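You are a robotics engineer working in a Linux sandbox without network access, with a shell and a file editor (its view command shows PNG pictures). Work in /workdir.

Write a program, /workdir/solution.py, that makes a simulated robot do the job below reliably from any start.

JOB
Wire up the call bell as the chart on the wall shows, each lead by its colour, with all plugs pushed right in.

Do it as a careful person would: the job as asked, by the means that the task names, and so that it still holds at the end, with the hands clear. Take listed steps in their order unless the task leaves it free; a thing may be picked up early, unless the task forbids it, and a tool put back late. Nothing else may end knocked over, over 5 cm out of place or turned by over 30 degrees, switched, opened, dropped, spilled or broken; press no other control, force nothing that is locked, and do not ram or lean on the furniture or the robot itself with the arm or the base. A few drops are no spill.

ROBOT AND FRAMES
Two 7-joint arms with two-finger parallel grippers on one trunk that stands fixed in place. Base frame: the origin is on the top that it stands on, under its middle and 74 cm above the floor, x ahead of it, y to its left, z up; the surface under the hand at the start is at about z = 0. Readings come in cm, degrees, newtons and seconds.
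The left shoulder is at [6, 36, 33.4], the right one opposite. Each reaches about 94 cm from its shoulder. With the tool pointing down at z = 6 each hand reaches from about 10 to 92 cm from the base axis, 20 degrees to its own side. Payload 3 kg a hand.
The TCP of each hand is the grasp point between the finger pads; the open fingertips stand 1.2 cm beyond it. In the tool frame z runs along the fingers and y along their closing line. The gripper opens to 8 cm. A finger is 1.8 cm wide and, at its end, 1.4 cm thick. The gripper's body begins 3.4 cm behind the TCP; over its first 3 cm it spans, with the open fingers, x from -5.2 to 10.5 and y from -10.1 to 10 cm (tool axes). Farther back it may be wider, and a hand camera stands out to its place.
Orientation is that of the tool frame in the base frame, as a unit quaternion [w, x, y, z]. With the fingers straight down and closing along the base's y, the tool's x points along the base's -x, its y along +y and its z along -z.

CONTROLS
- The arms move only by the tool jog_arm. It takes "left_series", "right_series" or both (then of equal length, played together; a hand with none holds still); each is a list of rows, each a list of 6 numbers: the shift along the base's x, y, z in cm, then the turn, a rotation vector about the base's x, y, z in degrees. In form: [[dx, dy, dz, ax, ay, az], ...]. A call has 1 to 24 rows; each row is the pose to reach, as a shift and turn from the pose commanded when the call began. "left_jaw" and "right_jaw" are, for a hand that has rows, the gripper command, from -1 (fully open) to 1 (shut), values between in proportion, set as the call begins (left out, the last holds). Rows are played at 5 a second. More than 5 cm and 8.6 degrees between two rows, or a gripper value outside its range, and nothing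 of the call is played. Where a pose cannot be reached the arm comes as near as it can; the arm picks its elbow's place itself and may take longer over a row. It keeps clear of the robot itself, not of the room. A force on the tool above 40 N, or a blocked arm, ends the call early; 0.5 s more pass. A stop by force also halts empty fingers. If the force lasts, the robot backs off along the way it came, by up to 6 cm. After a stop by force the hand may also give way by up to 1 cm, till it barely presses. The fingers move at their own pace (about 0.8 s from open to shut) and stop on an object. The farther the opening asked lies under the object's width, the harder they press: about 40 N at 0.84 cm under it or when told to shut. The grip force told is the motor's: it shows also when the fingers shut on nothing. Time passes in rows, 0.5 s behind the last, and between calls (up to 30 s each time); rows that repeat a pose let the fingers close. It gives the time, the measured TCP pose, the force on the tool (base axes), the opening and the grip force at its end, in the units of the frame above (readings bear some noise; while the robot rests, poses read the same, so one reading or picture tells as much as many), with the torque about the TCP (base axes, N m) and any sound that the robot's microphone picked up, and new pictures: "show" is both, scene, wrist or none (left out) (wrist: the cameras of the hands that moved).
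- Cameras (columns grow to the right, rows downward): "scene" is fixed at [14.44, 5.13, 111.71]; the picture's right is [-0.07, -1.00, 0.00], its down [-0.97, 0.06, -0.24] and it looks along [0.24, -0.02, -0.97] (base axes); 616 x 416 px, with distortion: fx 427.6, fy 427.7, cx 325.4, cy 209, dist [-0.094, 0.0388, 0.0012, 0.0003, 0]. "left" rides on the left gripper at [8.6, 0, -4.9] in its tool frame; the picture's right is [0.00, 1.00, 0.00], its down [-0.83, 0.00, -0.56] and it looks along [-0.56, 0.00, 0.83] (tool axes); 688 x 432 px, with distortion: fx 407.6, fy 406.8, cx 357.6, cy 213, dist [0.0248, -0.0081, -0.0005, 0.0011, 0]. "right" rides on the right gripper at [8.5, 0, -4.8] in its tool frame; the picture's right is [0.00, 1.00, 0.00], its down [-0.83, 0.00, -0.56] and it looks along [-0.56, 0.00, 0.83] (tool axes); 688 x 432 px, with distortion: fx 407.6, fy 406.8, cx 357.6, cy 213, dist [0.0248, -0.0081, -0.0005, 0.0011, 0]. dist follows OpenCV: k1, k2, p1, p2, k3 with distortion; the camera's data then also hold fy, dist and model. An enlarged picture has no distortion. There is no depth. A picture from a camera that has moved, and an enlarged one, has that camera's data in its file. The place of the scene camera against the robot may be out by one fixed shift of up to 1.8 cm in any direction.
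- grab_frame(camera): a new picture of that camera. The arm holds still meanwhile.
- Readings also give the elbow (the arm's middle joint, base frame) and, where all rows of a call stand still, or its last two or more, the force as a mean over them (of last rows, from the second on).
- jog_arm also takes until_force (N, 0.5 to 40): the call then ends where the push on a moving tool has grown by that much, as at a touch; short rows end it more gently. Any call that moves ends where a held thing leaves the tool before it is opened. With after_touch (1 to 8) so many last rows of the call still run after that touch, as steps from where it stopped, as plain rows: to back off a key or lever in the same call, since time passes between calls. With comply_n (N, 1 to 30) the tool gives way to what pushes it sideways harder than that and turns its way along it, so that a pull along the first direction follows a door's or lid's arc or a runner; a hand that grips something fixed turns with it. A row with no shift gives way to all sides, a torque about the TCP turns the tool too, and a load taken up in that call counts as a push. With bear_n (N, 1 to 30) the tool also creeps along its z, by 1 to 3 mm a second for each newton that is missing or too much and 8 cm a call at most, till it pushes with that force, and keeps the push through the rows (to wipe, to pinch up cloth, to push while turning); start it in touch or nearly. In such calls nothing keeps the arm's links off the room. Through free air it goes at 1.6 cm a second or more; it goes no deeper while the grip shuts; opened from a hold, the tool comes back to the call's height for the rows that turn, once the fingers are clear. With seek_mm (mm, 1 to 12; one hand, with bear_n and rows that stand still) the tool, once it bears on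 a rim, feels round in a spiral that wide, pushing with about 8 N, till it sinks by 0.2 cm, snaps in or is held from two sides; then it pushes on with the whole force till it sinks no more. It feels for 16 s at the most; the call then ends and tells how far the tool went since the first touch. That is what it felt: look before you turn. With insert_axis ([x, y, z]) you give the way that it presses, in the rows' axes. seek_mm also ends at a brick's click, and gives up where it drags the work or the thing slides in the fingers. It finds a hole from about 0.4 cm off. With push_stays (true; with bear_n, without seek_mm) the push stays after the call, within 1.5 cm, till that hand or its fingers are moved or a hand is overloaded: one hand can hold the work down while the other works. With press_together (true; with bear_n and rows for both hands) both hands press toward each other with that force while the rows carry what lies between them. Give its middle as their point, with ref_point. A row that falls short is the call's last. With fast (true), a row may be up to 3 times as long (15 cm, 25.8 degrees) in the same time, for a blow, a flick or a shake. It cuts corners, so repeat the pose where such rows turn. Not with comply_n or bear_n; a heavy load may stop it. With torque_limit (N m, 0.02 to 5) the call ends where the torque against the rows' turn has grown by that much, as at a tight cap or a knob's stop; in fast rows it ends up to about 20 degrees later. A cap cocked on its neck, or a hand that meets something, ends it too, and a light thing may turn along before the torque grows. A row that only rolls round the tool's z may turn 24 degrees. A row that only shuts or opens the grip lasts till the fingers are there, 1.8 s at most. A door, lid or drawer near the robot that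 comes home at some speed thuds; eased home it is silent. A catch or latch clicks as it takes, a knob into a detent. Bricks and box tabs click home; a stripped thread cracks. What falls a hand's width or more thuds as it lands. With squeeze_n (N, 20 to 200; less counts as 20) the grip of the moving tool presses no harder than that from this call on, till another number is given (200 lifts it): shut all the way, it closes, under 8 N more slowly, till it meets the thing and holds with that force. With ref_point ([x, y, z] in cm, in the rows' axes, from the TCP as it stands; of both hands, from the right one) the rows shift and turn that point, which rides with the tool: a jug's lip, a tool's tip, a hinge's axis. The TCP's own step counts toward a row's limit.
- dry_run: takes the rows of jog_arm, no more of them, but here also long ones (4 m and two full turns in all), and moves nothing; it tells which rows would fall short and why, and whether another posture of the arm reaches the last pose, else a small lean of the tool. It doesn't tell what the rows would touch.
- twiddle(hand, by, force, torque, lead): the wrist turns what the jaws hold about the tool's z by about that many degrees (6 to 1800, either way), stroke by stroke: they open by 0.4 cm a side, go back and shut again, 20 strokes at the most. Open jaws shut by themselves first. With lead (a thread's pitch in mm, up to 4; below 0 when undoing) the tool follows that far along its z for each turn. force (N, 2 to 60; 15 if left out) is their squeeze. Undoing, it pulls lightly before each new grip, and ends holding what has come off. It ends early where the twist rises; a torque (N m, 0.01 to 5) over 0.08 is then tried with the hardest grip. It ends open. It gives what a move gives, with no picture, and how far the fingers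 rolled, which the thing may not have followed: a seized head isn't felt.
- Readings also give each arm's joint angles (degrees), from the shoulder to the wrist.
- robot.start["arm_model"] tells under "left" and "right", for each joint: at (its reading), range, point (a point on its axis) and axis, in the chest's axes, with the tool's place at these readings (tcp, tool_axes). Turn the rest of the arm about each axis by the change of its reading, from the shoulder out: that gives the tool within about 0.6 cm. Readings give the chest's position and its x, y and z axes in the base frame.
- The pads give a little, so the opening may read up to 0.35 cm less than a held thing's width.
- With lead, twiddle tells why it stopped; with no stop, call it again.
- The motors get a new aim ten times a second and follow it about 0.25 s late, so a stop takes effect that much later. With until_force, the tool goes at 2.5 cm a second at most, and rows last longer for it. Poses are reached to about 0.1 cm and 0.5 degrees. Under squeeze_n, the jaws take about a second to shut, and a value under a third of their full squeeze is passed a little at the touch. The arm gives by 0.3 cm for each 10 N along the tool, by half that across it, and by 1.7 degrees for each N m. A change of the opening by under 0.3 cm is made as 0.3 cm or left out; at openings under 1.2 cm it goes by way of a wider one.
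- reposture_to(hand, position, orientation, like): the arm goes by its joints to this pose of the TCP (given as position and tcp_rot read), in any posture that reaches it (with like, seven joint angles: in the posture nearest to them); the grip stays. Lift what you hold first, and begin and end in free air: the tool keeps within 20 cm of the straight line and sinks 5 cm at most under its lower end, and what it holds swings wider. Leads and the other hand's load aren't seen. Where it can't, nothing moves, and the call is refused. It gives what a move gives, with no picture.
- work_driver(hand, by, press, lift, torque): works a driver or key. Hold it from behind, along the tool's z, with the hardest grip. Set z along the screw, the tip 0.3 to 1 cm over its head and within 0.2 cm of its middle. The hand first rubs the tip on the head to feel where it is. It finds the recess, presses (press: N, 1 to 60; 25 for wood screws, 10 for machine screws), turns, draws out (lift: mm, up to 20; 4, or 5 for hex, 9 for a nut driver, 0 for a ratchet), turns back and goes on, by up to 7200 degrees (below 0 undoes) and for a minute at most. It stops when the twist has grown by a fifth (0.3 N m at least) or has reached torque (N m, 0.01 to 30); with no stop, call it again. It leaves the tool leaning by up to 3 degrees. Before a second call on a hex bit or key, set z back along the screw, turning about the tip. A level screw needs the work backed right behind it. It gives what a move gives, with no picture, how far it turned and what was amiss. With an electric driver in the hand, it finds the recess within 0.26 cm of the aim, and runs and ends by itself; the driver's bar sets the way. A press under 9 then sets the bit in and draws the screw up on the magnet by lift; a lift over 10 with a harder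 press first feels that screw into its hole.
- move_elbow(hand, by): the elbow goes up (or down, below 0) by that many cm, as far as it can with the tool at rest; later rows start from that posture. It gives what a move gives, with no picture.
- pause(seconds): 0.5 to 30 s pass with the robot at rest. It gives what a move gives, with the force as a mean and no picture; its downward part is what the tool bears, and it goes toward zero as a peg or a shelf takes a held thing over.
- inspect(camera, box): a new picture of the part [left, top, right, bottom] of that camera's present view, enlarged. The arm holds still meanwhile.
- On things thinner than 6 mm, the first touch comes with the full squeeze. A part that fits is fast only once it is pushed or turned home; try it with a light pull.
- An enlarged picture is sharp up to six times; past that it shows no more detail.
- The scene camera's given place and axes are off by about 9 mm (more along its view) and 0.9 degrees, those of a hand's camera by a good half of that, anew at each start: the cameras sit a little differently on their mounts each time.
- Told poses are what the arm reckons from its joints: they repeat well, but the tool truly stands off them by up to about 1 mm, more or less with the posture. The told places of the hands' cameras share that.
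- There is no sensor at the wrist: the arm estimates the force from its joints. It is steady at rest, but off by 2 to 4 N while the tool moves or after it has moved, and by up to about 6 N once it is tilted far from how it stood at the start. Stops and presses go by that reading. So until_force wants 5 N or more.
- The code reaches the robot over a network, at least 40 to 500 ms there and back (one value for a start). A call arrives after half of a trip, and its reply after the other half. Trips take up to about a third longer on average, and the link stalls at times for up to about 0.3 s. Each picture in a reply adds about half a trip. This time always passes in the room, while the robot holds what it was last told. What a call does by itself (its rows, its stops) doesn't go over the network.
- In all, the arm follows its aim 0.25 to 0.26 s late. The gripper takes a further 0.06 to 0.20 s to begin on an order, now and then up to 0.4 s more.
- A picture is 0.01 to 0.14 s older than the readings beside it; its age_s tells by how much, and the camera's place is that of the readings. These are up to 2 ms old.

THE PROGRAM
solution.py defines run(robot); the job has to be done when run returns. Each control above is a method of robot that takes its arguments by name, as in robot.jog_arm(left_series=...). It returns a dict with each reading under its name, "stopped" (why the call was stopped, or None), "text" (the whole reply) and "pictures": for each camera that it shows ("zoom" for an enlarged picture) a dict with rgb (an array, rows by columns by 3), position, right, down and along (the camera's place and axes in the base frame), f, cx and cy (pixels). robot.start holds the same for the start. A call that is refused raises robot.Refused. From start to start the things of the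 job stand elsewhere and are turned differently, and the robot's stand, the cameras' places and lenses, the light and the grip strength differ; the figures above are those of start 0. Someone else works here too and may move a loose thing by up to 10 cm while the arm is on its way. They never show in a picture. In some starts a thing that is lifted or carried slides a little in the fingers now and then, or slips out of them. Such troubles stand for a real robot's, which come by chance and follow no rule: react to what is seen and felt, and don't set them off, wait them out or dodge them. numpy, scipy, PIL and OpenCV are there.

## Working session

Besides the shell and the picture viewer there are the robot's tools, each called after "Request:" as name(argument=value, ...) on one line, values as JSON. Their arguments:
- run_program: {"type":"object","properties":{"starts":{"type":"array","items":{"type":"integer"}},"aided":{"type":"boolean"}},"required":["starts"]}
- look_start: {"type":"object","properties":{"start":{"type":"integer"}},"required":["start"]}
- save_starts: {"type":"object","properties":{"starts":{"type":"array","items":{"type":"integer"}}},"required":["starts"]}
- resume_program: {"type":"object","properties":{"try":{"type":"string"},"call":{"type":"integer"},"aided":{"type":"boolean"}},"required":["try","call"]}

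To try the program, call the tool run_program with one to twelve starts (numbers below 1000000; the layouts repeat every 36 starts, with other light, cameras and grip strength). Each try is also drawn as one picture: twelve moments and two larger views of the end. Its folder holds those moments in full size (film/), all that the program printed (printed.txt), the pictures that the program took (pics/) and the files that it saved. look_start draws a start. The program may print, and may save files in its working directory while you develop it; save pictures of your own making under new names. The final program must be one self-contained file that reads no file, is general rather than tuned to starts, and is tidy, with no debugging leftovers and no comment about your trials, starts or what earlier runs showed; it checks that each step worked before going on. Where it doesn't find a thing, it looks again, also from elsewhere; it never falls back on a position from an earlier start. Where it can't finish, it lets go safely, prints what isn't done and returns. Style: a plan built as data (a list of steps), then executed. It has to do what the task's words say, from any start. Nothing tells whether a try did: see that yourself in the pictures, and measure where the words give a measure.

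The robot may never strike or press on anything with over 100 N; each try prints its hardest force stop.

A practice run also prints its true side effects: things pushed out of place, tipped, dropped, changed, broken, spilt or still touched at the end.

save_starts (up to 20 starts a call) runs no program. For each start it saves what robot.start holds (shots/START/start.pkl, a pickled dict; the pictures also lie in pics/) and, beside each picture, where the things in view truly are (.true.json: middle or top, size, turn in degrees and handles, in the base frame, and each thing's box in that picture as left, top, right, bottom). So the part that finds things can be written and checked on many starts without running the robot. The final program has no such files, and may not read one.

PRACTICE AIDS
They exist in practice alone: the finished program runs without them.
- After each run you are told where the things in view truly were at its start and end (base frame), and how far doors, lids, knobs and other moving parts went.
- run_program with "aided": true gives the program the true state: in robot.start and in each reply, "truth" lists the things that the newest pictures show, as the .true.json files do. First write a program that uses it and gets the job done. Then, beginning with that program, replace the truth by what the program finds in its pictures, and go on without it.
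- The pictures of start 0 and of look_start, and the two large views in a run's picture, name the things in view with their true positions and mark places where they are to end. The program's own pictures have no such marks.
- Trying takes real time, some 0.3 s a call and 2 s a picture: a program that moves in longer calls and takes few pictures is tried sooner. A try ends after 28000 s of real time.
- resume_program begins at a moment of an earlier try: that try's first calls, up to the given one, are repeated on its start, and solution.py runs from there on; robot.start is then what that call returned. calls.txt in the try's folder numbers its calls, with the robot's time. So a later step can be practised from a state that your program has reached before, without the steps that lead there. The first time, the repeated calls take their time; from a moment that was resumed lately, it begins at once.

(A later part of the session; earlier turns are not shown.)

```bash
cd /workdir && ls && wc -l src/*.py dev/*.py && cat src/00_head.py src/10_geom.py src/20_arm.py src/30_view.py
```

```text
dev
pics
runs
shots
solution.py
src
start0
tmp
   30 src/00_head.py
   48 src/10_geom.py
  120 src/20_arm.py
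   51 src/30_view.py
  184 src/40_hand.py
   88 src/50_sockets.py
  165 src/60_plugs.py
  114 src/65_clutter.py
  248 src/70_skills.py
   43 dev/base.py
   22 dev/cam.py
   16 dev/e1.py
   15 dev/e2.py
   30 dev/e3.py
   20 dev/e4.py
   62 dev/e5.py
   90 dev/e6.py
   19 dev/e7.py
   21 dev/kin.py
   41 dev/rec.py
 1427 total
from collections import namedtuple
from itertools import product

import cv2
import numpy as np
from scipy.ndimage import map_coordinates
from scipy.optimize import least_squares
from scipy.spatial.transform import Rotation

UP = np.array([0.0, 0.0, 1.0])
CAMERA_PLACE = np.array([8.6, 0.0, -4.9])
CAMERA_AXIS = np.array([-0.5616, 0.0, 0.8274])
ELBOW_UP = np.array([0.0, -10.0, 0.0, 140.0, 0.0, 50.0, 0.0])
HAND_BALLS = np.array([[0, y, -6.8, 3.4] for y in (-7.5, -2.5, 2.5, 7.5)]
                      + [[9.2, 0, -6.0, 1.8], [-4.0, 0, -6.2, 2.5], [0, 4.5, -0.5, 1.7], [0, -4.5, -0.5, 1.7]])
WALL_BEHIND, WALL_LEFT, WALL_RIGHT, BOXES_TOP = 8.5, 52.0, -59.5, 14.6
MAST = np.array([[1, 0, 6, 8], [-2, 0, 20, 5], [-5, 0, 32, 5], [-8, 0, 44, 5], [-11, 0, 56, 5], [-14, 0, 68, 6], [-15, 0, 85, 13]])
LINK_BALLS = 10
ELBOW_INWARD = 88.0
HAND_BOXES = np.array([[[-2.2, -10.2, -10.0], [2.2, 10.2, -3.4]], [[-5.2, -1.8, -8.0], [0.0, 1.8, -4.5]],
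                       [[0.0, -2.3, -9.0], [9.6, 2.3, -4.7]]])
SURVEY_VIEWS = [(14, 34, 0, 0), (16, 28, 35, 10), (8, 28, -30, 10), (2, 21, 0, 25), (20, 21, 0, 25)]
GUARD = 8.0
PUSH_TILT, PUSH_GRIP = 24.0, np.array([-2.7, 0.0, 0.87])
RING_RADIUS, SOCKET_HEIGHT = 0.92, 5.1
BOARD_TOP, WOOD = 0.6, np.array([145.0, 100.0, 60.0])
BODY_LENGTH, BODY_RADIUS = 3.0, 0.7
FINGER_ROW = 0.88
PIN_LENGTH = {"black": 1.0, "red": 3.0, "green": 3.0, "blue": 3.0, "yellow": 3.0}
COLOURS = list(PIN_LENGTH)


# ---------------------------------------------------------------- geometry

def turn(axis, degrees):
    return Rotation.from_euler(axis, degrees, degrees=True).as_matrix()


def unit(v):
    v = np.asarray(v, float)
    return v / np.linalg.norm(v, axis=-1, keepdims=True)


def rotvec(matrix):
    return Rotation.from_matrix(matrix).as_rotvec(degrees=True)


def rotmat(vector):
    return Rotation.from_rotvec(vector, degrees=True).as_matrix()


def heading(direction):
    return np.degrees(np.arctan2(direction[1], direction[0]))


def attitude(yaw=0.0, tilt=0.0):
    """Tool axes with the fingers down, leaning forward by tilt, then turned by yaw."""
    return turn("z", yaw) @ turn("y", -tilt) @ np.diag([-1.0, 1.0, -1.0])


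class Pose:
    def __init__(self, p, R):
        self.p, self.R = np.array(p, float), np.array(R, float)

    def shifted(self, by):
        return Pose(self.p + by, self.R)

    def towards(self, other, share):
        return Pose(self.p + (other.p - self.p) * share, rotmat(rotvec(other.R @ self.R.T) * share) @ self.R)

    def gap(self, other):
        return np.linalg.norm(other.p - self.p), np.linalg.norm(rotvec(other.R @ self.R.T))


def camera_pose(target, distance, yaw, tilt):
    """Tool pose that aims the hand's camera at target."""
    R = attitude(yaw, tilt)
    return Pose(np.asarray(target, float) - R @ (distance * CAMERA_AXIS + CAMERA_PLACE), R)


# ---------------------------------------------------------------- arm model

class Linkage:
    """Kinematics of one arm, and a cover of balls for clearance checks."""

    def __init__(self, start, side):
        model = start["arm_model"][side]
        chest, frame = np.array(start["chest position"]), np.array(start["chest axes"]).T
        self.at, self.range = np.array(model["at"], float), np.array(model["range"], float)
        self.points = np.array(model["point"]) @ frame.T + chest
        self.axes = unit(np.array(model["axis"]) @ frame.T)
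        self.tcp = frame @ model["tcp"] + chest
        self.tool = Rotation.from_matrix(frame @ np.array(model["tool_axes"]).T).as_matrix()

    def chain(self, q):
        turns = rotmat(self.axes * (q - self.at)[:, None])
        R, t, points, axes = np.eye(3), np.zeros(3), np.zeros((7, 3)), np.zeros((7, 3))
        for i in range(7):
            points[i], axes[i] = R @ self.points[i] + t, R @ self.axes[i]
            R = R @ turns[i]
            t = points[i] - R @ self.points[i]
        return Pose(R @ self.tcp + t, R @ self.tool), points, axes

    def jacobian(self, q):
        pose, points, axes = self.chain(q)
        return pose, np.vstack([np.cross(axes, pose.p - points).T / 100, axes.T])

    def converge(self, q, goal, rounds=3):
        """Least joint motion to a near pose, as the arm's own controller moves. None if it is out of reach."""
        for _ in range(rounds + 1):
            pose, J = self.jacobian(q)
            error = np.r_[(goal.p - pose.p) / 100, np.radians(rotvec(goal.R @ pose.R.T))]
            if np.abs(error).max() < 4e-4:
                return q
            step = np.degrees(J.T @ np.linalg.solve(J @ J.T + 1e-5 * np.eye(6), error))
            q = q + step * min(1.0, 20 / np.abs(step).max())
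        return None

    def follow(self, q, poses):
        """Postures that jogging straight through poses passes. None if it leaves the reach."""
        track, here = [q], self.chain(q)[0]
        for goal in poses:
            shift, angle = here.gap(goal)
            count = int(max(shift / 2.5, angle / 6)) + 1
            for i in range(1, count + 1):
                q = self.converge(q, here.towards(goal, i / count))
                if q is None:
                    return None
                track.append(q)
            here = goal
        return track

    def postures(self, goal):
        """Postures that reach goal, from a sweep of the elbow to either side."""
        q = ELBOW_UP.copy()
        side = np.sign(self.points[0, 1])
        q[0] = -side * heading(goal.p - self.points[0])
        here = self.chain(q)[0]
        q[6] += side * (heading(goal.R[:, 0]) - heading(here.R[:, 0]))
        q[6] = (q[6] - self.range[6].mean() + 180) % 360 + self.range[6].mean() - 180
        track = self.follow(q, [goal])
        if track is None:
            return []
        found = [track[-1]]
        for sign in (1, -1):
            q, way = track[-1], sign * np.array([1.0, 0, -1, 0, 0, 0, 0])
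            for _ in range(22):
                null = np.linalg.svd(self.jacobian(q)[1])[2][-1]
                way = null * np.sign(null @ way)
                q = self.converge(q + 12 * way, goal)
                if q is None:
                    break
                found.append(q)
        return [q for q in found if self.slack(q) > 0]

    def slack(self, q):
        return min((q - self.range[:, 0]).min(), (self.range[:, 1] - q).min())

    def balls(self, q):
        """Rows of x, y, z, radius: the links first, the hand last."""
        pose, points, axes = self.chain(q)
        shoulder, upper, elbow, wrist, flange = points[[1, 2, 3, 4, 6]]
        lower = wrist - axes[4] * ((wrist - elbow) @ axes[4])
        links = [(shoulder, 9), (0.5 * (shoulder + upper), 7.5), (upper, 7), (elbow + 6 * axes[3], 7),
                 (elbow - 6 * axes[3], 7), (lower, 7), (0.7 * lower + 0.3 * wrist, 7.5),
                 (0.35 * lower + 0.65 * wrist, 10), (wrist + 6 * axes[5], 7), (wrist - 6 * axes[5], 7),
                 (pose.p - 24 * pose.R[:, 2], 5.5), (pose.p - 15 * pose.R[:, 2], 7)]
        hand = np.c_[HAND_BALLS[:, :3] @ pose.R.T + pose.p, HAND_BALLS[:, 3]]
        return np.vstack([[np.r_[centre, radius] for centre, radius in links], hand])


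class Room:
    """The booth, placed by its sockets: origin under the middle of their row, x into the wall.

    Until it is measured it is taken to stand square before the robot, with its side walls nearer by doubt.
    """

    def __init__(self, origin=(50.0, 4.0, 0.0), yaw=0.0, doubt=4.0):
        self.origin, self.yaw, self.R, self.doubt = np.array(origin, float), yaw, turn("z", yaw), doubt
        self.inward, self.left = self.R[:, 0], self.R[:, 1]

    def local(self, points):
        return (np.asarray(points, float) - self.origin) @ self.R

    def world(self, points):
        return np.asarray(points, float) @ self.R.T + self.origin

    def clearances(self, balls):
        """Least distances of the balls from each wall, the bench, the row of boxes and the robot's mast."""
        x, y, z = self.local(balls[:, :3]).T
        boxes = np.hypot(np.maximum(-x, 0), np.maximum(z - BOXES_TOP, 0))
        mast = np.linalg.norm(balls[:, None, :3] - MAST[:, :3], axis=2) - MAST[:, 3]
        gaps = [WALL_BEHIND - x, WALL_LEFT - self.doubt - y, y - WALL_RIGHT - self.doubt, z, boxes, mast.min(1)]
        return (np.array(gaps) - balls[:, 3]).min(1)


def separation(a, b):
    return (np.linalg.norm(a[:, None, :3] - b[None, :, :3], axis=2) - a[:, None, 3] - b[None, :, 3]).min()


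# ---------------------------------------------------------------- pictures

class View:
    """A picture with its camera. mount corrects the camera's told place: shift (cm), then turn (degrees)."""

    def __init__(self, picture, mount=np.zeros(6)):
        self.picture = picture
        self.rgb = picture["rgb"].astype(np.float32)
        u, _, v = np.linalg.svd(np.array([picture["right"], picture["down"], picture["along"]], float))
        self.told = np.array(picture["position"], float), u @ v
        self.focal = np.array([picture["f"], picture.get("fy", picture["f"])], float)
        self.centre = np.array([picture["cx"], picture["cy"]], float)
        self.dist = np.array(picture.get("dist", np.zeros(5)), float)
        self.remount(mount)

    def remount(self, mount):
        place, axes = self.told
        self.eye, self.axes = place + mount[:3] @ axes, rotmat(mount[3:]) @ axes
        return self

    def project(self, points):
        local = (np.asarray(points, float) - self.eye) @ self.axes.T
        depth = np.maximum(local[..., 2], 1e-3)
        x, y = np.clip(local[..., 0] / depth, -1.6, 1.6), np.clip(local[..., 1] / depth, -1.6, 1.6)
        k1, k2, p1, p2, k3 = self.dist
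        r2 = x * x + y * y
        radial = 1 + r2 * (k1 + r2 * (k2 + r2 * k3))
        bent = np.stack([x * radial + 2 * p1 * x * y + p2 * (r2 + 2 * x * x),
                         y * radial + p1 * (r2 + 2 * y * y) + 2 * p2 * x * y], -1)
        return bent * self.focal + self.centre

    def rays(self, pixels):
        flat = (np.asarray(pixels, float).reshape(-1, 1, 2) - self.centre) / self.focal
        flat = cv2.undistortPoints(flat, np.eye(3), self.dist).reshape(-1, 2)
        return unit(np.c_[flat, np.ones(len(flat))] @ self.axes)

    def shows(self, points, margin=4):
        pixels = self.project(points)
        return ((pixels > margin) & (pixels < np.array(self.rgb.shape[1::-1]) - 1 - margin)).all(-1)

    def colours(self, pixels):
        pixels = np.asarray(pixels, np.float32)
        return cv2.remap(self.rgb, pixels[..., 0], pixels[..., 1], cv2.INTER_LINEAR, borderMode=cv2.BORDER_REPLICATE)

    def flatten(self, corner, across, down, size, scale):
        """The picture laid on a plane at scale pixels a cm, each pixel's place, and where the camera sees it."""
        u, v = np.meshgrid(np.arange(int(size[0] * scale)) / scale, np.arange(int(size[1] * scale)) / scale)
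        points = np.asarray(corner, float) + u[..., None] * across + v[..., None] * down
        return self.colours(self.project(points)), points, self.shows(points, 1)
```

```bash
cd /workdir && cat src/40_hand.py src/50_sockets.py
```

```text
# ---------------------------------------------------------------- hands

class Setback(Exception):
    """A step did not work; it may work when tried afresh."""


class Hand:
    def __init__(self, rig, side):
        self.rig, self.side, self.sign = rig, side, 1 if side == "left" else -1
        self.arm = Linkage(rig.robot.start, side)
        self.mount = np.zeros(6)
        self.rest = min(self.arm.postures(Pose([28, 35 * self.sign, 60], attitude())), key=lambda q: abs(q[0]) + abs(q[2]))
        self.ready = Pose([34, 0, 32], attitude())
        self.aim = self.pose

    @property
    def other(self):
        return self.rig.hands["right" if self.side == "left" else "left"]

    def reading(self, name):
        return np.array(self.rig.state[f"{self.side}_{name}"], float)

    @property
    def pose(self):
        return Pose(self.reading("position"), Rotation.from_quat(np.roll(self.reading("tcp_rot"), -1)).as_matrix())

    @property
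    def joints(self):
        return self.reading("joint angles")

    def look(self, around=None, width=None):
        """A new picture; enlarged so that it spans width cm about the point around, if that is given."""
        if around is None:
            reply = self.rig.call("grab_frame", camera=self.side)
        else:
            view = self.expected_view()
            size = np.array(view.rgb.shape[1::-1], float)
            half = size / 2 * np.clip(width * view.focal[0] / np.linalg.norm(around - view.eye) / size[0], 1 / 6, 1)
            middle = np.clip(view.project(around), half, size - half)
            box = [int(round(v)) for v in np.r_[middle - half, middle + half]]
            reply = self.rig.call("inspect", camera=self.side, box=box)
        return View(next(iter(reply["pictures"].values())), self.mount)

    def expected_view(self):
        """The camera as it stands now, without taking a picture."""
        start = self.rig.robot.start
        then = Pose(start[f"{self.side}_position"],
                    Rotation.from_quat(np.roll(start[f"{self.side}_tcp_rot"], -1)).as_matrix())
        picture, now = dict(start["pictures"][self.side]), self.pose
        moved = now.R @ then.R.T
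        picture["position"] = now.p + moved @ (picture["position"] - then.p)
        for name in ("right", "down", "along"):
            picture[name] = moved @ picture[name]
        return View(picture, self.mount)

    def jog(self, *poses, step=3.0, opening=None, settle=2, **options):
        """Straight moves through poses. Returns the reply of the last call."""
        rows, here = [], self.aim
        for goal in poses:
            shift, angle = here.gap(goal)
            count = int(max(shift / step, angle / 6)) + 1
            rows += [here.towards(goal, i / count) for i in range(1, count + 1)]
            here = goal
        rows += [here] * settle
        if opening is not None:
            options[f"{self.side}_jaw"] = float(np.clip(1 - opening / 4, -1, 1))
        for first in range(0, len(rows), 24):
            part = rows[first:first + 24]
            series = [[*map(float, row.p - self.aim.p), *map(float, rotvec(row.R @ self.aim.R.T))] for row in part]
            reply = self.rig.call("jog_arm", **{f"{self.side}_series": series}, **options)
            self.aim = self.pose if reply["stopped"] or "bear_n" in options else part[-1]
            if reply["stopped"]:
                break
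        return reply

    def move(self, *poses, **options):
        """A jog that has to arrive."""
        for _ in range(2):
            reply = self.jog(*poses, **options)
            shift, angle = self.pose.gap(poses[-1])
            if reply["stopped"] or shift > 2.5 or angle > 6 or np.linalg.norm(self.reading("force")) > 12:
                break
            if shift < 0.3 and angle < 1.5:
                return
            self.aim, poses = self.pose, poses[-1:]
        raise Setback(f"the {self.side} hand did not get to its place ({reply['stopped'] or 'out of reach'})")

    def set_jaws(self, opening):
        return self.jog(opening=opening, settle=3)

    def holds(self, least):
        """Whether the fingers are shut on something at least that thick, and no thicker than a plug."""
        return least < self.reading("opening") < 2 * BODY_RADIUS + 0.25

    def margins(self, track, beside, low=False):
        """How far a run of postures keeps off the joint limits, the other arm in posture beside, and the room."""
        others, margins = self.other.arm.balls(beside), []
        for q in track:
            balls = self.arm.balls(q)
            gaps = np.r_[separation(balls, others) - 2, self.rig.room.clearances(balls[:LINK_BALLS] if low else balls)]
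            margins.append(np.r_[self.arm.slack(q) - 3, 6 * gaps])
        return np.min(margins, axis=0)

    def room_for(self, track, low=False):
        """How comfortable a run of postures is while the other arm rests: above 0 it is safe."""
        return self.margins(track, self.other.rest, low).min()

    def best_posture(self, first, then=(), low=False):
        """A comfortable posture at first, for jogging on through then: its comfort and itself, or None."""
        def merit(comfort, q):
            return min(comfort, 20) - 0.03 * np.abs(q - self.joints).max() - 0.05 * abs(q[0] - ELBOW_INWARD)

        best = (-np.inf, -np.inf, None)
        starts = [(self.room_for([q], low), q) for q in self.arm.postures(first)]
        for comfort, q in sorted(starts, key=lambda start: -merit(*start)):
            if comfort > 0 and merit(comfort, q) > best[0]:
                track = self.arm.follow(q, then)
                comfort = self.room_for(track, low) if track else -np.inf
                if comfort > 0 and merit(comfort, q) > best[0]:
                    best = (merit(comfort, q), comfort, q)
        return best[1:]

    def route(self, q):
        """The shortest safe run of postures that ends at q, or None."""
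        now, beside = self.joints, self.other.joints
        least = np.minimum(0.0, self.margins([now], beside) - 1)

        def safe(route):
            legs = [np.linspace(a, b, int(np.abs(b - a).max() / 4) + 2)[1:] for a, b in zip([now] + route, route)]
            return (self.margins(np.vstack(legs), beside) > least).all()

        if safe([q]):
            return [q]
        vias = self.arm.postures(self.pose)[::2] + self.arm.postures(self.ready)[::2]
        routes = [[via, q] for via in vias if (self.margins([via], beside) > least).all()]
        routes.sort(key=lambda route: np.linalg.norm(np.diff([now] + route, axis=0), axis=1).sum())
        return next((route for route in routes if safe(route)), None)

    def travel(self, q):
        """Through free air to the posture q, by the joints."""
        route = self.route(q)
        if route is None:
            raise Setback(f"the {self.side} arm has no free way")
        for posture in route:
            pose = self.arm.chain(posture)[0]
            quat = np.roll(Rotation.from_matrix(pose.R).as_quat(), 1)
            reply = self.rig.call("reposture_to", hand=self.side, position=pose.p.tolist(),
                                  orientation=quat.tolist(), like=posture.tolist())
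            self.aim = self.pose if reply["stopped"] else pose
            if reply["stopped"]:
                raise Setback(f"the {self.side} arm was stopped ({reply['stopped']})")

    def swing(self, goal, q=None, **options):
        """Through free air to goal, with the other arm out of the way."""
        if q is None:
            q = self.best_posture(goal)[1]
        if q is None:
            raise Setback(f"the {self.side} arm has no posture for {np.round(goal.p)}")
        self.other.park()
        self.travel(q)
        self.move(goal, **options)

    def park(self):
        if np.abs(self.joints - self.rest).max() > 10:
            self.travel(self.rest)


class Rig:
    """The robot with its latest readings."""

    def __init__(self, robot):
        self.robot, self.state, self.room = robot, robot.start, Room()
        self.hands = {side: Hand(self, side) for side in ("left", "right")}

    def call(self, name, **arguments):
        try:
            reply = getattr(self.robot, name)(**arguments)
        except self.robot.Refused as why:
            raise Setback(f"{name} was refused: {why}")
        if "left_position" in reply:
            self.state = reply
        return reply


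# ---------------------------------------------------------------- sockets

def ring_pattern(radius, face):
    """Grey values of a socket seen from the front, radius pixels wide, on a face of that brightness."""
    span = np.arange(-round(1.3 * radius), round(1.3 * radius) + 1)
    r = np.hypot(*np.meshgrid(span, span)) / radius
    return cv2.GaussianBlur(np.where(r < 0.38, 0.12, np.where(r < 1, 0.7, face)).astype(np.float32), (0, 0), 0.07 * radius)


def ring_middle(view, room, guess, radius=RING_RADIUS):
    """The exact middle of the ring near guess, on the upright plane through guess. None if it is not round."""
    angles = np.linspace(0, 2 * np.pi, 48, endpoint=False)
    spokes = np.outer(np.cos(angles), room.left) + np.outer(np.sin(angles), UP)
    steps = np.arange(0.66, 1.3, 0.02) * radius
    terms = np.c_[np.ones(48), np.cos(angles), np.sin(angles), np.cos(2 * angles), np.sin(2 * angles)]
    for _ in range(3):
        points = guess + spokes[:, None] * steps[:, None]
        if not view.shows(points, 1).all():
            return None
        slope = np.diff(view.colours(view.project(points)).mean(2), axis=1)
        slope *= np.sign(slope.sum())
        weight = np.clip(slope - 0.3 * slope.max(1, keepdims=True), 0, None) + 1e-9
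        edge = weight @ (steps[1:] + steps[:-1]) / 2 / weight.sum(1)
        fit = least_squares(lambda k: terms @ k - edge, [radius, 0, 0, 0, 0], loss="cauchy", f_scale=0.02)
        guess = guess + fit.x[1] * room.left + fit.x[2] * UP
    return guess if np.percentile(np.abs(fit.fun), 70) < 0.04 else None


def find_rings(view, room):
    """Pixels of all socket rings in a picture."""
    grey, points, seen = view.flatten(room.world([0, 50, 14]), -room.left, -UP, (100, 18), 10)
    grey, peaks = grey.mean(2), []
    for radius in RING_RADIUS * np.array([0.75, 0.87, 1.0, 1.15, 1.32]):
        for face in (1.0, 0.2):
            pattern = ring_pattern(10 * radius, face)
            edge = len(pattern) // 2
            score = np.pad(cv2.matchTemplate(grey, pattern, cv2.TM_CCOEFF_NORMED), edge) * seen
            tops = (score > 0.72) & (score == cv2.dilate(score, np.ones((9, 9))))
            peaks += [(score[i, j], radius, points[i, j]) for i, j in zip(*np.nonzero(tops))]
    taken, pixels = [], []
    for _, radius, point in sorted(peaks, key=lambda peak: -peak[0]):
        if all(np.linalg.norm(point - other) > 1.5 for other in taken):
            taken.append(point)
            middle = ring_middle(view, room, point, radius)
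            if middle is not None:
                pixels.append(view.project(middle))
    return np.reshape(pixels, (-1, 2))


def socket_row(sightings):
    """Groups ring sightings (hand, view, pixel) that lie on one level line; the groups run from left to right."""
    rays = np.array([view.rays(pixel)[0] for _, view, pixel in sightings])
    eyes = np.array([view.eye for _, view, _ in sightings])
    points = (eyes + rays * ((SOCKET_HEIGHT - eyes[:, 2]) / rays[:, 2])[:, None])[:, :2]
    lines = [(a, unit(b - a)) for a in points for b in points if b[1] - a[1] > 10]
    if not lines:
        return []
    start, way = max(lines, key=lambda line: np.exp(-((points - line[0]) @ [line[1][1], -line[1][0]]) ** 2).sum())
    near = np.flatnonzero(np.abs((points - start) @ [way[1], -way[0]]) < 1.0)
    near = near[np.argsort(-points[near] @ way)]
    groups = np.split(near, np.flatnonzero(-np.diff(points[near] @ way) > 1.4) + 1)
    return [([sightings[i] for i in group], np.r_[points[group].mean(0), SOCKET_HEIGHT])
            for group in groups if len(group) > 1]


def adjust(groups, hands):
    """Fits the sockets' places and the mounts of both hand cameras to all sightings. Returns places and misses."""
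    hands = list(hands)
    by_view = {}
    for number, (sightings, _) in enumerate(groups):
        for hand, view, pixel in sightings:
            by_view.setdefault((hands.index(hand), view), []).append((number, *pixel))
    by_view = {key: np.array(rows) for key, rows in by_view.items()}

    def misses(x):
        mounts, places = x[:12].reshape(2, 6), x[12:].reshape(-1, 3)
        return np.concatenate([(view.remount(mounts[i]).project(places[rows[:, 0].astype(int)]) - rows[:, 1:]).ravel()
                               for (i, view), rows in by_view.items()] + [0.4 * x[:12]])

    x = np.concatenate([hand.mount for hand in hands] + [place for _, place in groups])
    for scale in (3.0, 0.5):
        x = least_squares(misses, x, loss="soft_l1", f_scale=scale).x
    left = misses(x)[:-12]
    for hand, mount in zip(hands, x[:12].reshape(2, 6)):
        hand.mount = mount
    return x[12:].reshape(-1, 3), left
```

```bash
cd /workdir && cat src/60_plugs.py src/65_clutter.py
```

```text
# ---------------------------------------------------------------- plugs

def ramp(value, zero, one):
    return np.clip((value - zero) / (one - zero), 0, 1)


def colour_shares(rgb, wood):
    """For each lead colour, how much each pixel is of it (0 to 1). wood is how the board looks in that light."""
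    balanced = rgb * (WOOD / wood) + 1.0
    r, g, b = np.moveaxis(balanced / balanced.sum(-1, keepdims=True), -1, 0)
    shares = {"red": ramp(r - g, 0.24, 0.44),
              "green": ramp(g - np.maximum(r, b), -0.04, 0.18),
              "blue": ramp(b - np.maximum(r, g), -0.06, 0.14),
              "yellow": ramp(g - b, 0.18, 0.29) * ramp(r - g, -0.02, 0.04)}
    light = balanced[..., 0] / WOOD[0]
    dark = np.maximum(ramp(light, 0.58, 0.36), ramp(light, 0.8, 0.5) * ramp(r - b, 0.24, 0.14))
    shares["black"] = dark * ramp(np.max(list(shares.values()), axis=0), 0.5, 0.1)
    return shares


class Plug:
    """A plug by its shoulder (where the pin leaves the body) and the way its pin points."""

    def __init__(self, colour, shoulder, axis):
        self.colour, self.shoulder, self.axis = colour, np.array(shoulder, float), unit(axis)
        self.side = unit(np.cross(UP, self.axis))
        self.top = np.cross(self.axis, self.side)
        self.frame = np.array([self.axis, self.side, self.top]).T
        self.middle = self.at(-BODY_LENGTH / 2)
        self.pin = PIN_LENGTH[colour]

    def at(self, along):
        return self.shoulder + np.multiply.outer(along, self.axis)

    def local(self, points):
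        return (points - self.shoulder) @ self.frame

    def varied(self, change):
        """Shifted along, across and up (cm), then swung sideways and upward (degrees) about its middle."""
        axis = unit(self.frame @ np.r_[1.0, np.tan(np.radians(change[3:]))])
        return Plug(self.colour, self.middle + self.frame @ change[:3] + axis * BODY_LENGTH / 2, axis)

    def hoop(self, along, radius):
        angles = np.linspace(0, 2 * np.pi, 20, endpoint=False)
        return self.at(along) + radius * (np.outer(np.cos(angles), self.side) + np.outer(np.sin(angles), self.top))


def outside(points, corners):
    """How far each of points lies outside the convex outline of corners, in the plane."""
    rim = corners[cv2.convexHull(corners.astype(np.float32), returnPoints=False)[:, 0]]
    normals = unit((np.roll(rim, -1, 0) - rim)[:, ::-1] * [1, -1])
    return (points @ normals.T - (rim * normals).sum(1)).max(1)


class BoardMap:
    """A picture laid flat on a level plane before the boxes: where each colour is seen."""

    SCALE = 10

    def __init__(self, view, room, height=BOARD_TOP + BODY_RADIUS):
        self.view, self.room, self.corner = view, room, room.world([-0.7, 48, height])
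        rgb, self.points, self.seen = view.flatten(self.corner, -room.left, -room.inward, (96, 46), self.SCALE)
        self.seen &= view.project(self.points)[..., 1] < FINGER_ROW * view.rgb.shape[0]
        warm = rgb[self.seen & (rgb[..., 0] > 1.9 * rgb[..., 2])]
        wood = np.median(warm, axis=0) if len(warm) > 500 else WOOD
        light = cv2.medianBlur(np.where(self.seen, rgb[..., 0], wood[0]).astype(np.uint8), 5 * self.SCALE + 1) / wood[0]
        shares = colour_shares(rgb, wood * np.clip(light, 0.5, 1.3)[..., None])
        self.shares = {colour: (share * self.seen).astype(np.float32) for colour, share in shares.items()}

    def drop(self, points):
        """Where the camera sees points on the plane."""
        eye = self.view.eye
        return eye + (points - eye) * ((self.corner[2] - eye[2]) / (points[..., 2:] - eye[2]))

    def sample(self, layer, points, order=1):
        offset = (self.corner - self.drop(points)) * self.SCALE
        return map_coordinates(layer, [offset @ self.room.inward, offset @ self.room.left], order=order)

    def labels(self):
        """0 where nothing is seen, 1 for bare ground, and from 2 on the colours in their order."""
        grown = [cv2.dilate(self.shares[colour], np.ones((3, 3))) for colour in COLOURS]
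        return (np.argmax([np.full(self.seen.shape, 0.5)] + grown, axis=0) + 1) * self.seen

    def beyond(self, spots, plug, start, end, radius):
        """How far spots on the plane lie outside the outline of the plug's round part from start to end."""
        return outside(spots, self.drop(np.vstack([plug.hoop(start, radius), plug.hoop(end, radius)]))[:, :2])

    def plugs(self, colour):
        """The loose plugs of a colour that the picture shows."""
        bodies = (cv2.GaussianBlur(self.shares[colour], (0, 0), 0.45 * self.SCALE) > 0.55).astype(np.uint8)
        _, _, stats, middles = cv2.connectedComponentsWithStats(bodies)
        found = []
        for area, (column, row) in zip(stats[1:, cv2.CC_STAT_AREA] / self.SCALE ** 2, middles[1:].astype(int)):
            if 0.25 < area < 16:
                plug, fit = fit_plug(self.guess(colour, self.points[row, column]), [self])
                if fit > 0.6 and all(np.linalg.norm(plug.middle - other.middle) > 1 for other in found):
                    found.append(self.pointed(plug))
        return found

    def guess(self, colour, middle):
        """The best of all headings for a body near middle."""
        along, across = np.meshgrid(np.linspace(-1.4, 1.4, 8), [-1.2, -0.45, 0, 0.45, 1.2])
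        weights = np.where(np.abs(across) < 1, 1.0, -1.0)
        axes = np.array([turn("z", yaw)[:, 0] for yaw in range(0, 180, 6)])
        points = middle + along[..., None, None] * axes + across[..., None, None] * np.cross(UP, axes)
        axis = axes[np.argmax((self.sample(self.shares[colour], points) * weights[..., None]).sum((0, 1)))]
        return self.pointed(Plug(colour, middle + axis * BODY_LENGTH / 2, axis))

    def pointed(self, plug):
        """The plug, turned end for end if its cable is found at the wrong end."""
        def cable(axis):
            ways = np.array([turn("z", bend) @ axis for bend in range(-30, 31, 5)])
            points = plug.middle - 2.0 * axis - np.linspace(1.0, 2.4, 8)[:, None, None] * ways
            return self.sample(self.shares[plug.colour], points).mean(0).max()

        if cable(plug.axis) + 0.15 * plug.axis @ self.room.inward >= cable(-plug.axis):
            return plug
        return Plug(plug.colour, plug.at(-BODY_LENGTH), -plug.axis)


class Outline:
    """The spots around a plug's body in one map, to hold a guess of its pose against."""

    def __init__(self, board, plug):
        self.board = board
        near = board.seen & (np.abs(board.points[..., :2] - plug.middle[:2]).max(-1) < 5)
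        spots, shares = board.points[near][:, :2], {colour: share[near] for colour, share in board.shares.items()}
        foreign = np.max([share for colour, share in shares.items() if colour not in (plug.colour, "black")], axis=0)
        body = board.beyond(spots, plug, 0, -BODY_LENGTH, BODY_RADIUS)
        use = (body < 0.6) & (foreign < 0.3) & (board.beyond(spots, plug, -BODY_LENGTH, -BODY_LENGTH - 2.5, 0.45) > 0)
        if plug.colour == "black":
            use &= (board.beyond(spots, plug, 0, plug.pin + 0.3, 0.45) > 0) | (body < -0.3)
        self.spots, self.share = spots[use], shares[plug.colour][use]
        self.shown = (body[use] < 0).sum() > 1.5 * board.SCALE ** 2

    def cover(self, plug, swell=0.0):
        return 0.5 - 0.5 * np.tanh((self.board.beyond(self.spots, plug, 0, -BODY_LENGTH, BODY_RADIUS) - swell) / 0.08)

    def overlap(self, plug):
        cover = self.cover(plug)
        return np.minimum(cover, self.share).sum() / (np.maximum(cover, self.share).sum() + 1e-6)


def fit_plug(plug, boards):
    """The pose of a lying plug that fits its outline in the maps best, and how well it fits (0 to 1)."""
    level = boards[0].corner[2]
    for _ in range(2):
        outlines = [outline for outline in (Outline(board, plug) for board in boards) if outline.shown]
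        if not outlines:
            return plug, 0.0

        def misses(change):
            guess = plug.varied(change[:5])
            lying = np.array([guess.middle[2] - level, 4 * guess.axis[2]])
            return np.concatenate([outline.cover(guess, swell) - outline.share for outline, swell in zip(outlines, change[5:])]
                                  + [lying * (30 if len(outlines) == 1 else 6), 7 * change[5:]])

        scales = [1, 1, 1, 30, 30] + [1] * len(outlines)
        plug = plug.varied(least_squares(misses, np.zeros(len(scales)), x_scale=scales, ftol=1e-3, max_nfev=20).x[:5])
    fit = np.mean([outline.overlap(plug) for outline in outlines])
    if -0.35 < plug.middle[2] - level < 0.2 and abs(plug.axis[2]) < 0.03:
        plug = Plug(plug.colour, np.r_[plug.shoulder[:2], level], plug.axis * [1, 1, 0])
    return plug, fit


# ---------------------------------------------------------------- where to take hold

Grip = namedtuple("Grip", "use pose opening cost")


def push_pose(plug, roll=0.0):
    """How the hand holds a plug to push it home: leaning back, so that it stays clear of the boxes."""
    frame = plug.frame @ turn("x", roll)
    return Pose(plug.shoulder + frame @ PUSH_GRIP, frame @ attitude(0, PUSH_TILT))


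def pinch_pose(point, yaw, tilt, lowest):
    """The fingertips around point, their lowest edge at the height lowest."""
    R = attitude(yaw, tilt)
    return Pose(np.r_[point[:2] - 0.8 * R[:2, 2], lowest + 0.9 * abs(R[2, 0]) + 1.2 * abs(R[2, 2])], R)


def hand_is_clear(pose, room, solid):
    """Whether the gripper's body keeps off the boxes, the board and the points solid."""
    corners = np.array([corner for low, high in HAND_BOXES for corner in product(*zip(low, high))])
    x, _, z = room.local(corners @ pose.R.T + pose.p).T
    local = (solid - pose.p) @ pose.R
    inside = ((local[:, None] > HAND_BOXES[:, 0] - [0.3, 0.3, 9]) & (local[:, None] < HAND_BOXES[:, 1] + 0.3)).all(-1)
    return not inside.any() and (z > BOARD_TOP + 0.7).all() and ((x < -0.3) | (z > BOXES_TOP + 0.3)).all()


class Scene:
    """A loose plug with its cable, and the points of all else around it, carved out of several pictures."""

    def __init__(self, plug, boards, neighbours):
        self.plug, self.boards, self.room = plug, boards, boards[0].room
        self.floor = min(self.room.origin[2] + BOARD_TOP, plug.middle[2] - BODY_RADIUS)
        points, colours = self.carve()
        mine = colours == COLOURS.index(plug.colour)
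        self.cable = self.trace(points[mine])
        along, across, up = plug.local(points).T
        own = (mine | (colours == COLOURS.index("black"))) & (np.abs(across) < 1.25) & (up < 1.8)
        own &= (along > -BODY_LENGTH - 2) & (along < plug.pin + 0.6)
        for link in self.cable:
            own |= mine & (np.linalg.norm((points - link) * [1, 1, 0.55], axis=1) < 0.9)
        pins = [other.hoop(along, 0.35) for other in neighbours for along in np.arange(0, other.pin, 0.3)]
        self.clutter = np.vstack([points[~own]] + pins)

    def carve(self):
        """Points that no picture shows bare ground behind and that two show in one colour, with that colour."""
        span = np.arange(-14, 14, 0.25)
        points = np.stack(np.meshgrid(span, span, np.arange(0.2, 6, 0.25)), -1).reshape(-1, 3)
        points += np.r_[self.plug.middle[:2], self.floor]
        labels = np.array([board.sample(board.labels(), points, order=0) for board in self.boards])
        filled = (labels != 1).all(0)
        votes = np.array([(labels[:, filled] == number + 2).sum(0) for number in range(len(COLOURS))])
        sure = votes.max(0) >= 2
        return points[filled][sure], votes.argmax(0)[sure]

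    def trace(self, points):
        """The first stretch of the plug's cable, a point for each cm."""
        links, way, gaps = [self.plug.at(-BODY_LENGTH - 1)], -self.plug.axis, 0
        while len(links) < 12 and gaps < 3:
            ahead = links[-1] + way
            near = points[np.linalg.norm((points - ahead) * [1, 1, 0.6], axis=1) < 0.65]
            gaps = 0 if len(near) > 4 else gaps + 1
            way = unit(0.25 * way + unit(near.mean(0) - links[-1])) if gaps == 0 else way
            links.append(links[-1] + way)
        return np.array(links[:len(links) - gaps])

    def crowding(self, pose, opening, margin=0.1):
        """How much lies where the open fingers pass, or between them, as they come down to pose."""
        x, y, z = ((self.clutter - pose.p) @ pose.R).T
        reach = opening / 2 + 1.4 + 0.25 * np.minimum(1.2 - z, 4.6)
        depth = np.min([0.9 - np.abs(x), reach - np.abs(y), 1.2 - z], axis=0) + margin
        return np.clip(depth, 0, 0.5).sum()

    def push_grips(self):
        pose = push_pose(self.plug)
        for aside in (0, -0.2, 0.2):
            moved = pose.shifted(aside * self.plug.side)
            yield Grip("push", moved, 2.3, self.crowding(moved, 2.3) + abs(aside))

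    def moving_grips(self):
        """Grips on the body, to set the plug elsewhere, and on the cable, to draw the plug into the open."""
        for along, tilt, flip, lowest in product((-1.5, -0.8, -2.2), (0, 12, 24, -12), (0, 180), (0.15, 0.42)):
            yaw = heading(self.plug.axis) + flip
            pose = pinch_pose(self.plug.at(along), yaw, tilt, self.plug.at(along)[2] - BODY_RADIUS + lowest)
            awkward = abs(along + 1.5) + abs(tilt) / 20 + lowest + 1 - np.cos(np.radians(yaw))
            yield Grip("set", pose, 2.3, self.crowding(pose, 2.3) + awkward)
        for i, tilt, flip in product(range(1, len(self.cable) - 1), (0, 15, -15), (0, 180)):
            if self.cable[i, 2] < self.floor + 1.3:
                yaw = heading(self.cable[i - 1] - self.cable[i + 1]) + flip
                pose = pinch_pose(self.cable[i], yaw, tilt, self.floor + 0.05)
                awkward = 3 + 0.2 * abs(i - 3) + abs(tilt) / 20 + 1 - np.cos(np.radians(yaw))
                yield Grip("draw", pose, 1.5, self.crowding(pose, 1.5) + awkward)

    def way_out(self):
        """The shift that draws the pin from under whatever lies across it."""
        along, across, up = self.plug.local(self.clutter).T
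        over = along[(np.abs(across) < 0.5) & (up > 0.3) & (along > -1.5) & (along < self.plug.pin + 0.3)]
        back = self.plug.pin + 1.0 - np.percentile(over, 10) if len(over) > 5 else 0.0
        return -back * unit(self.plug.axis * [1, 1, 0])

    def open_places(self):
        """Places to set the plug, pointing at the boxes, with the best first."""
        places, level = [], self.room.origin[2] + BOARD_TOP + BODY_RADIUS
        for back, aside, yaw in product(np.arange(-10, 9, 1.5), np.arange(-9, 9.1, 1.0), (0, -20, 20)):
            shoulder = np.r_[(self.plug.shoulder + back * self.room.inward + aside * self.room.left)[:2], level]
            x, y, _ = self.room.local(shoulder)
            if -22 < x < -6 and abs(y) < 31:
                place = Plug(self.plug.colour, shoulder, turn("z", yaw) @ self.room.inward)
                along, across, _ = place.local(self.clutter).T
                under = ((np.abs(across) < 1.2) & (along > -5) & (along < place.pin + 0.5)).sum()
                cost = self.crowding(push_pose(place), 2.3, 0.4) + 0.3 * self.crowding(push_pose(place), 2.3, 1.5)
                places.append((cost + 0.1 * under + 0.4 * np.hypot(back + 3, aside) + abs(yaw) / 10, place))
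        return [place for _, place in sorted(places, key=lambda entry: entry[0])]
```

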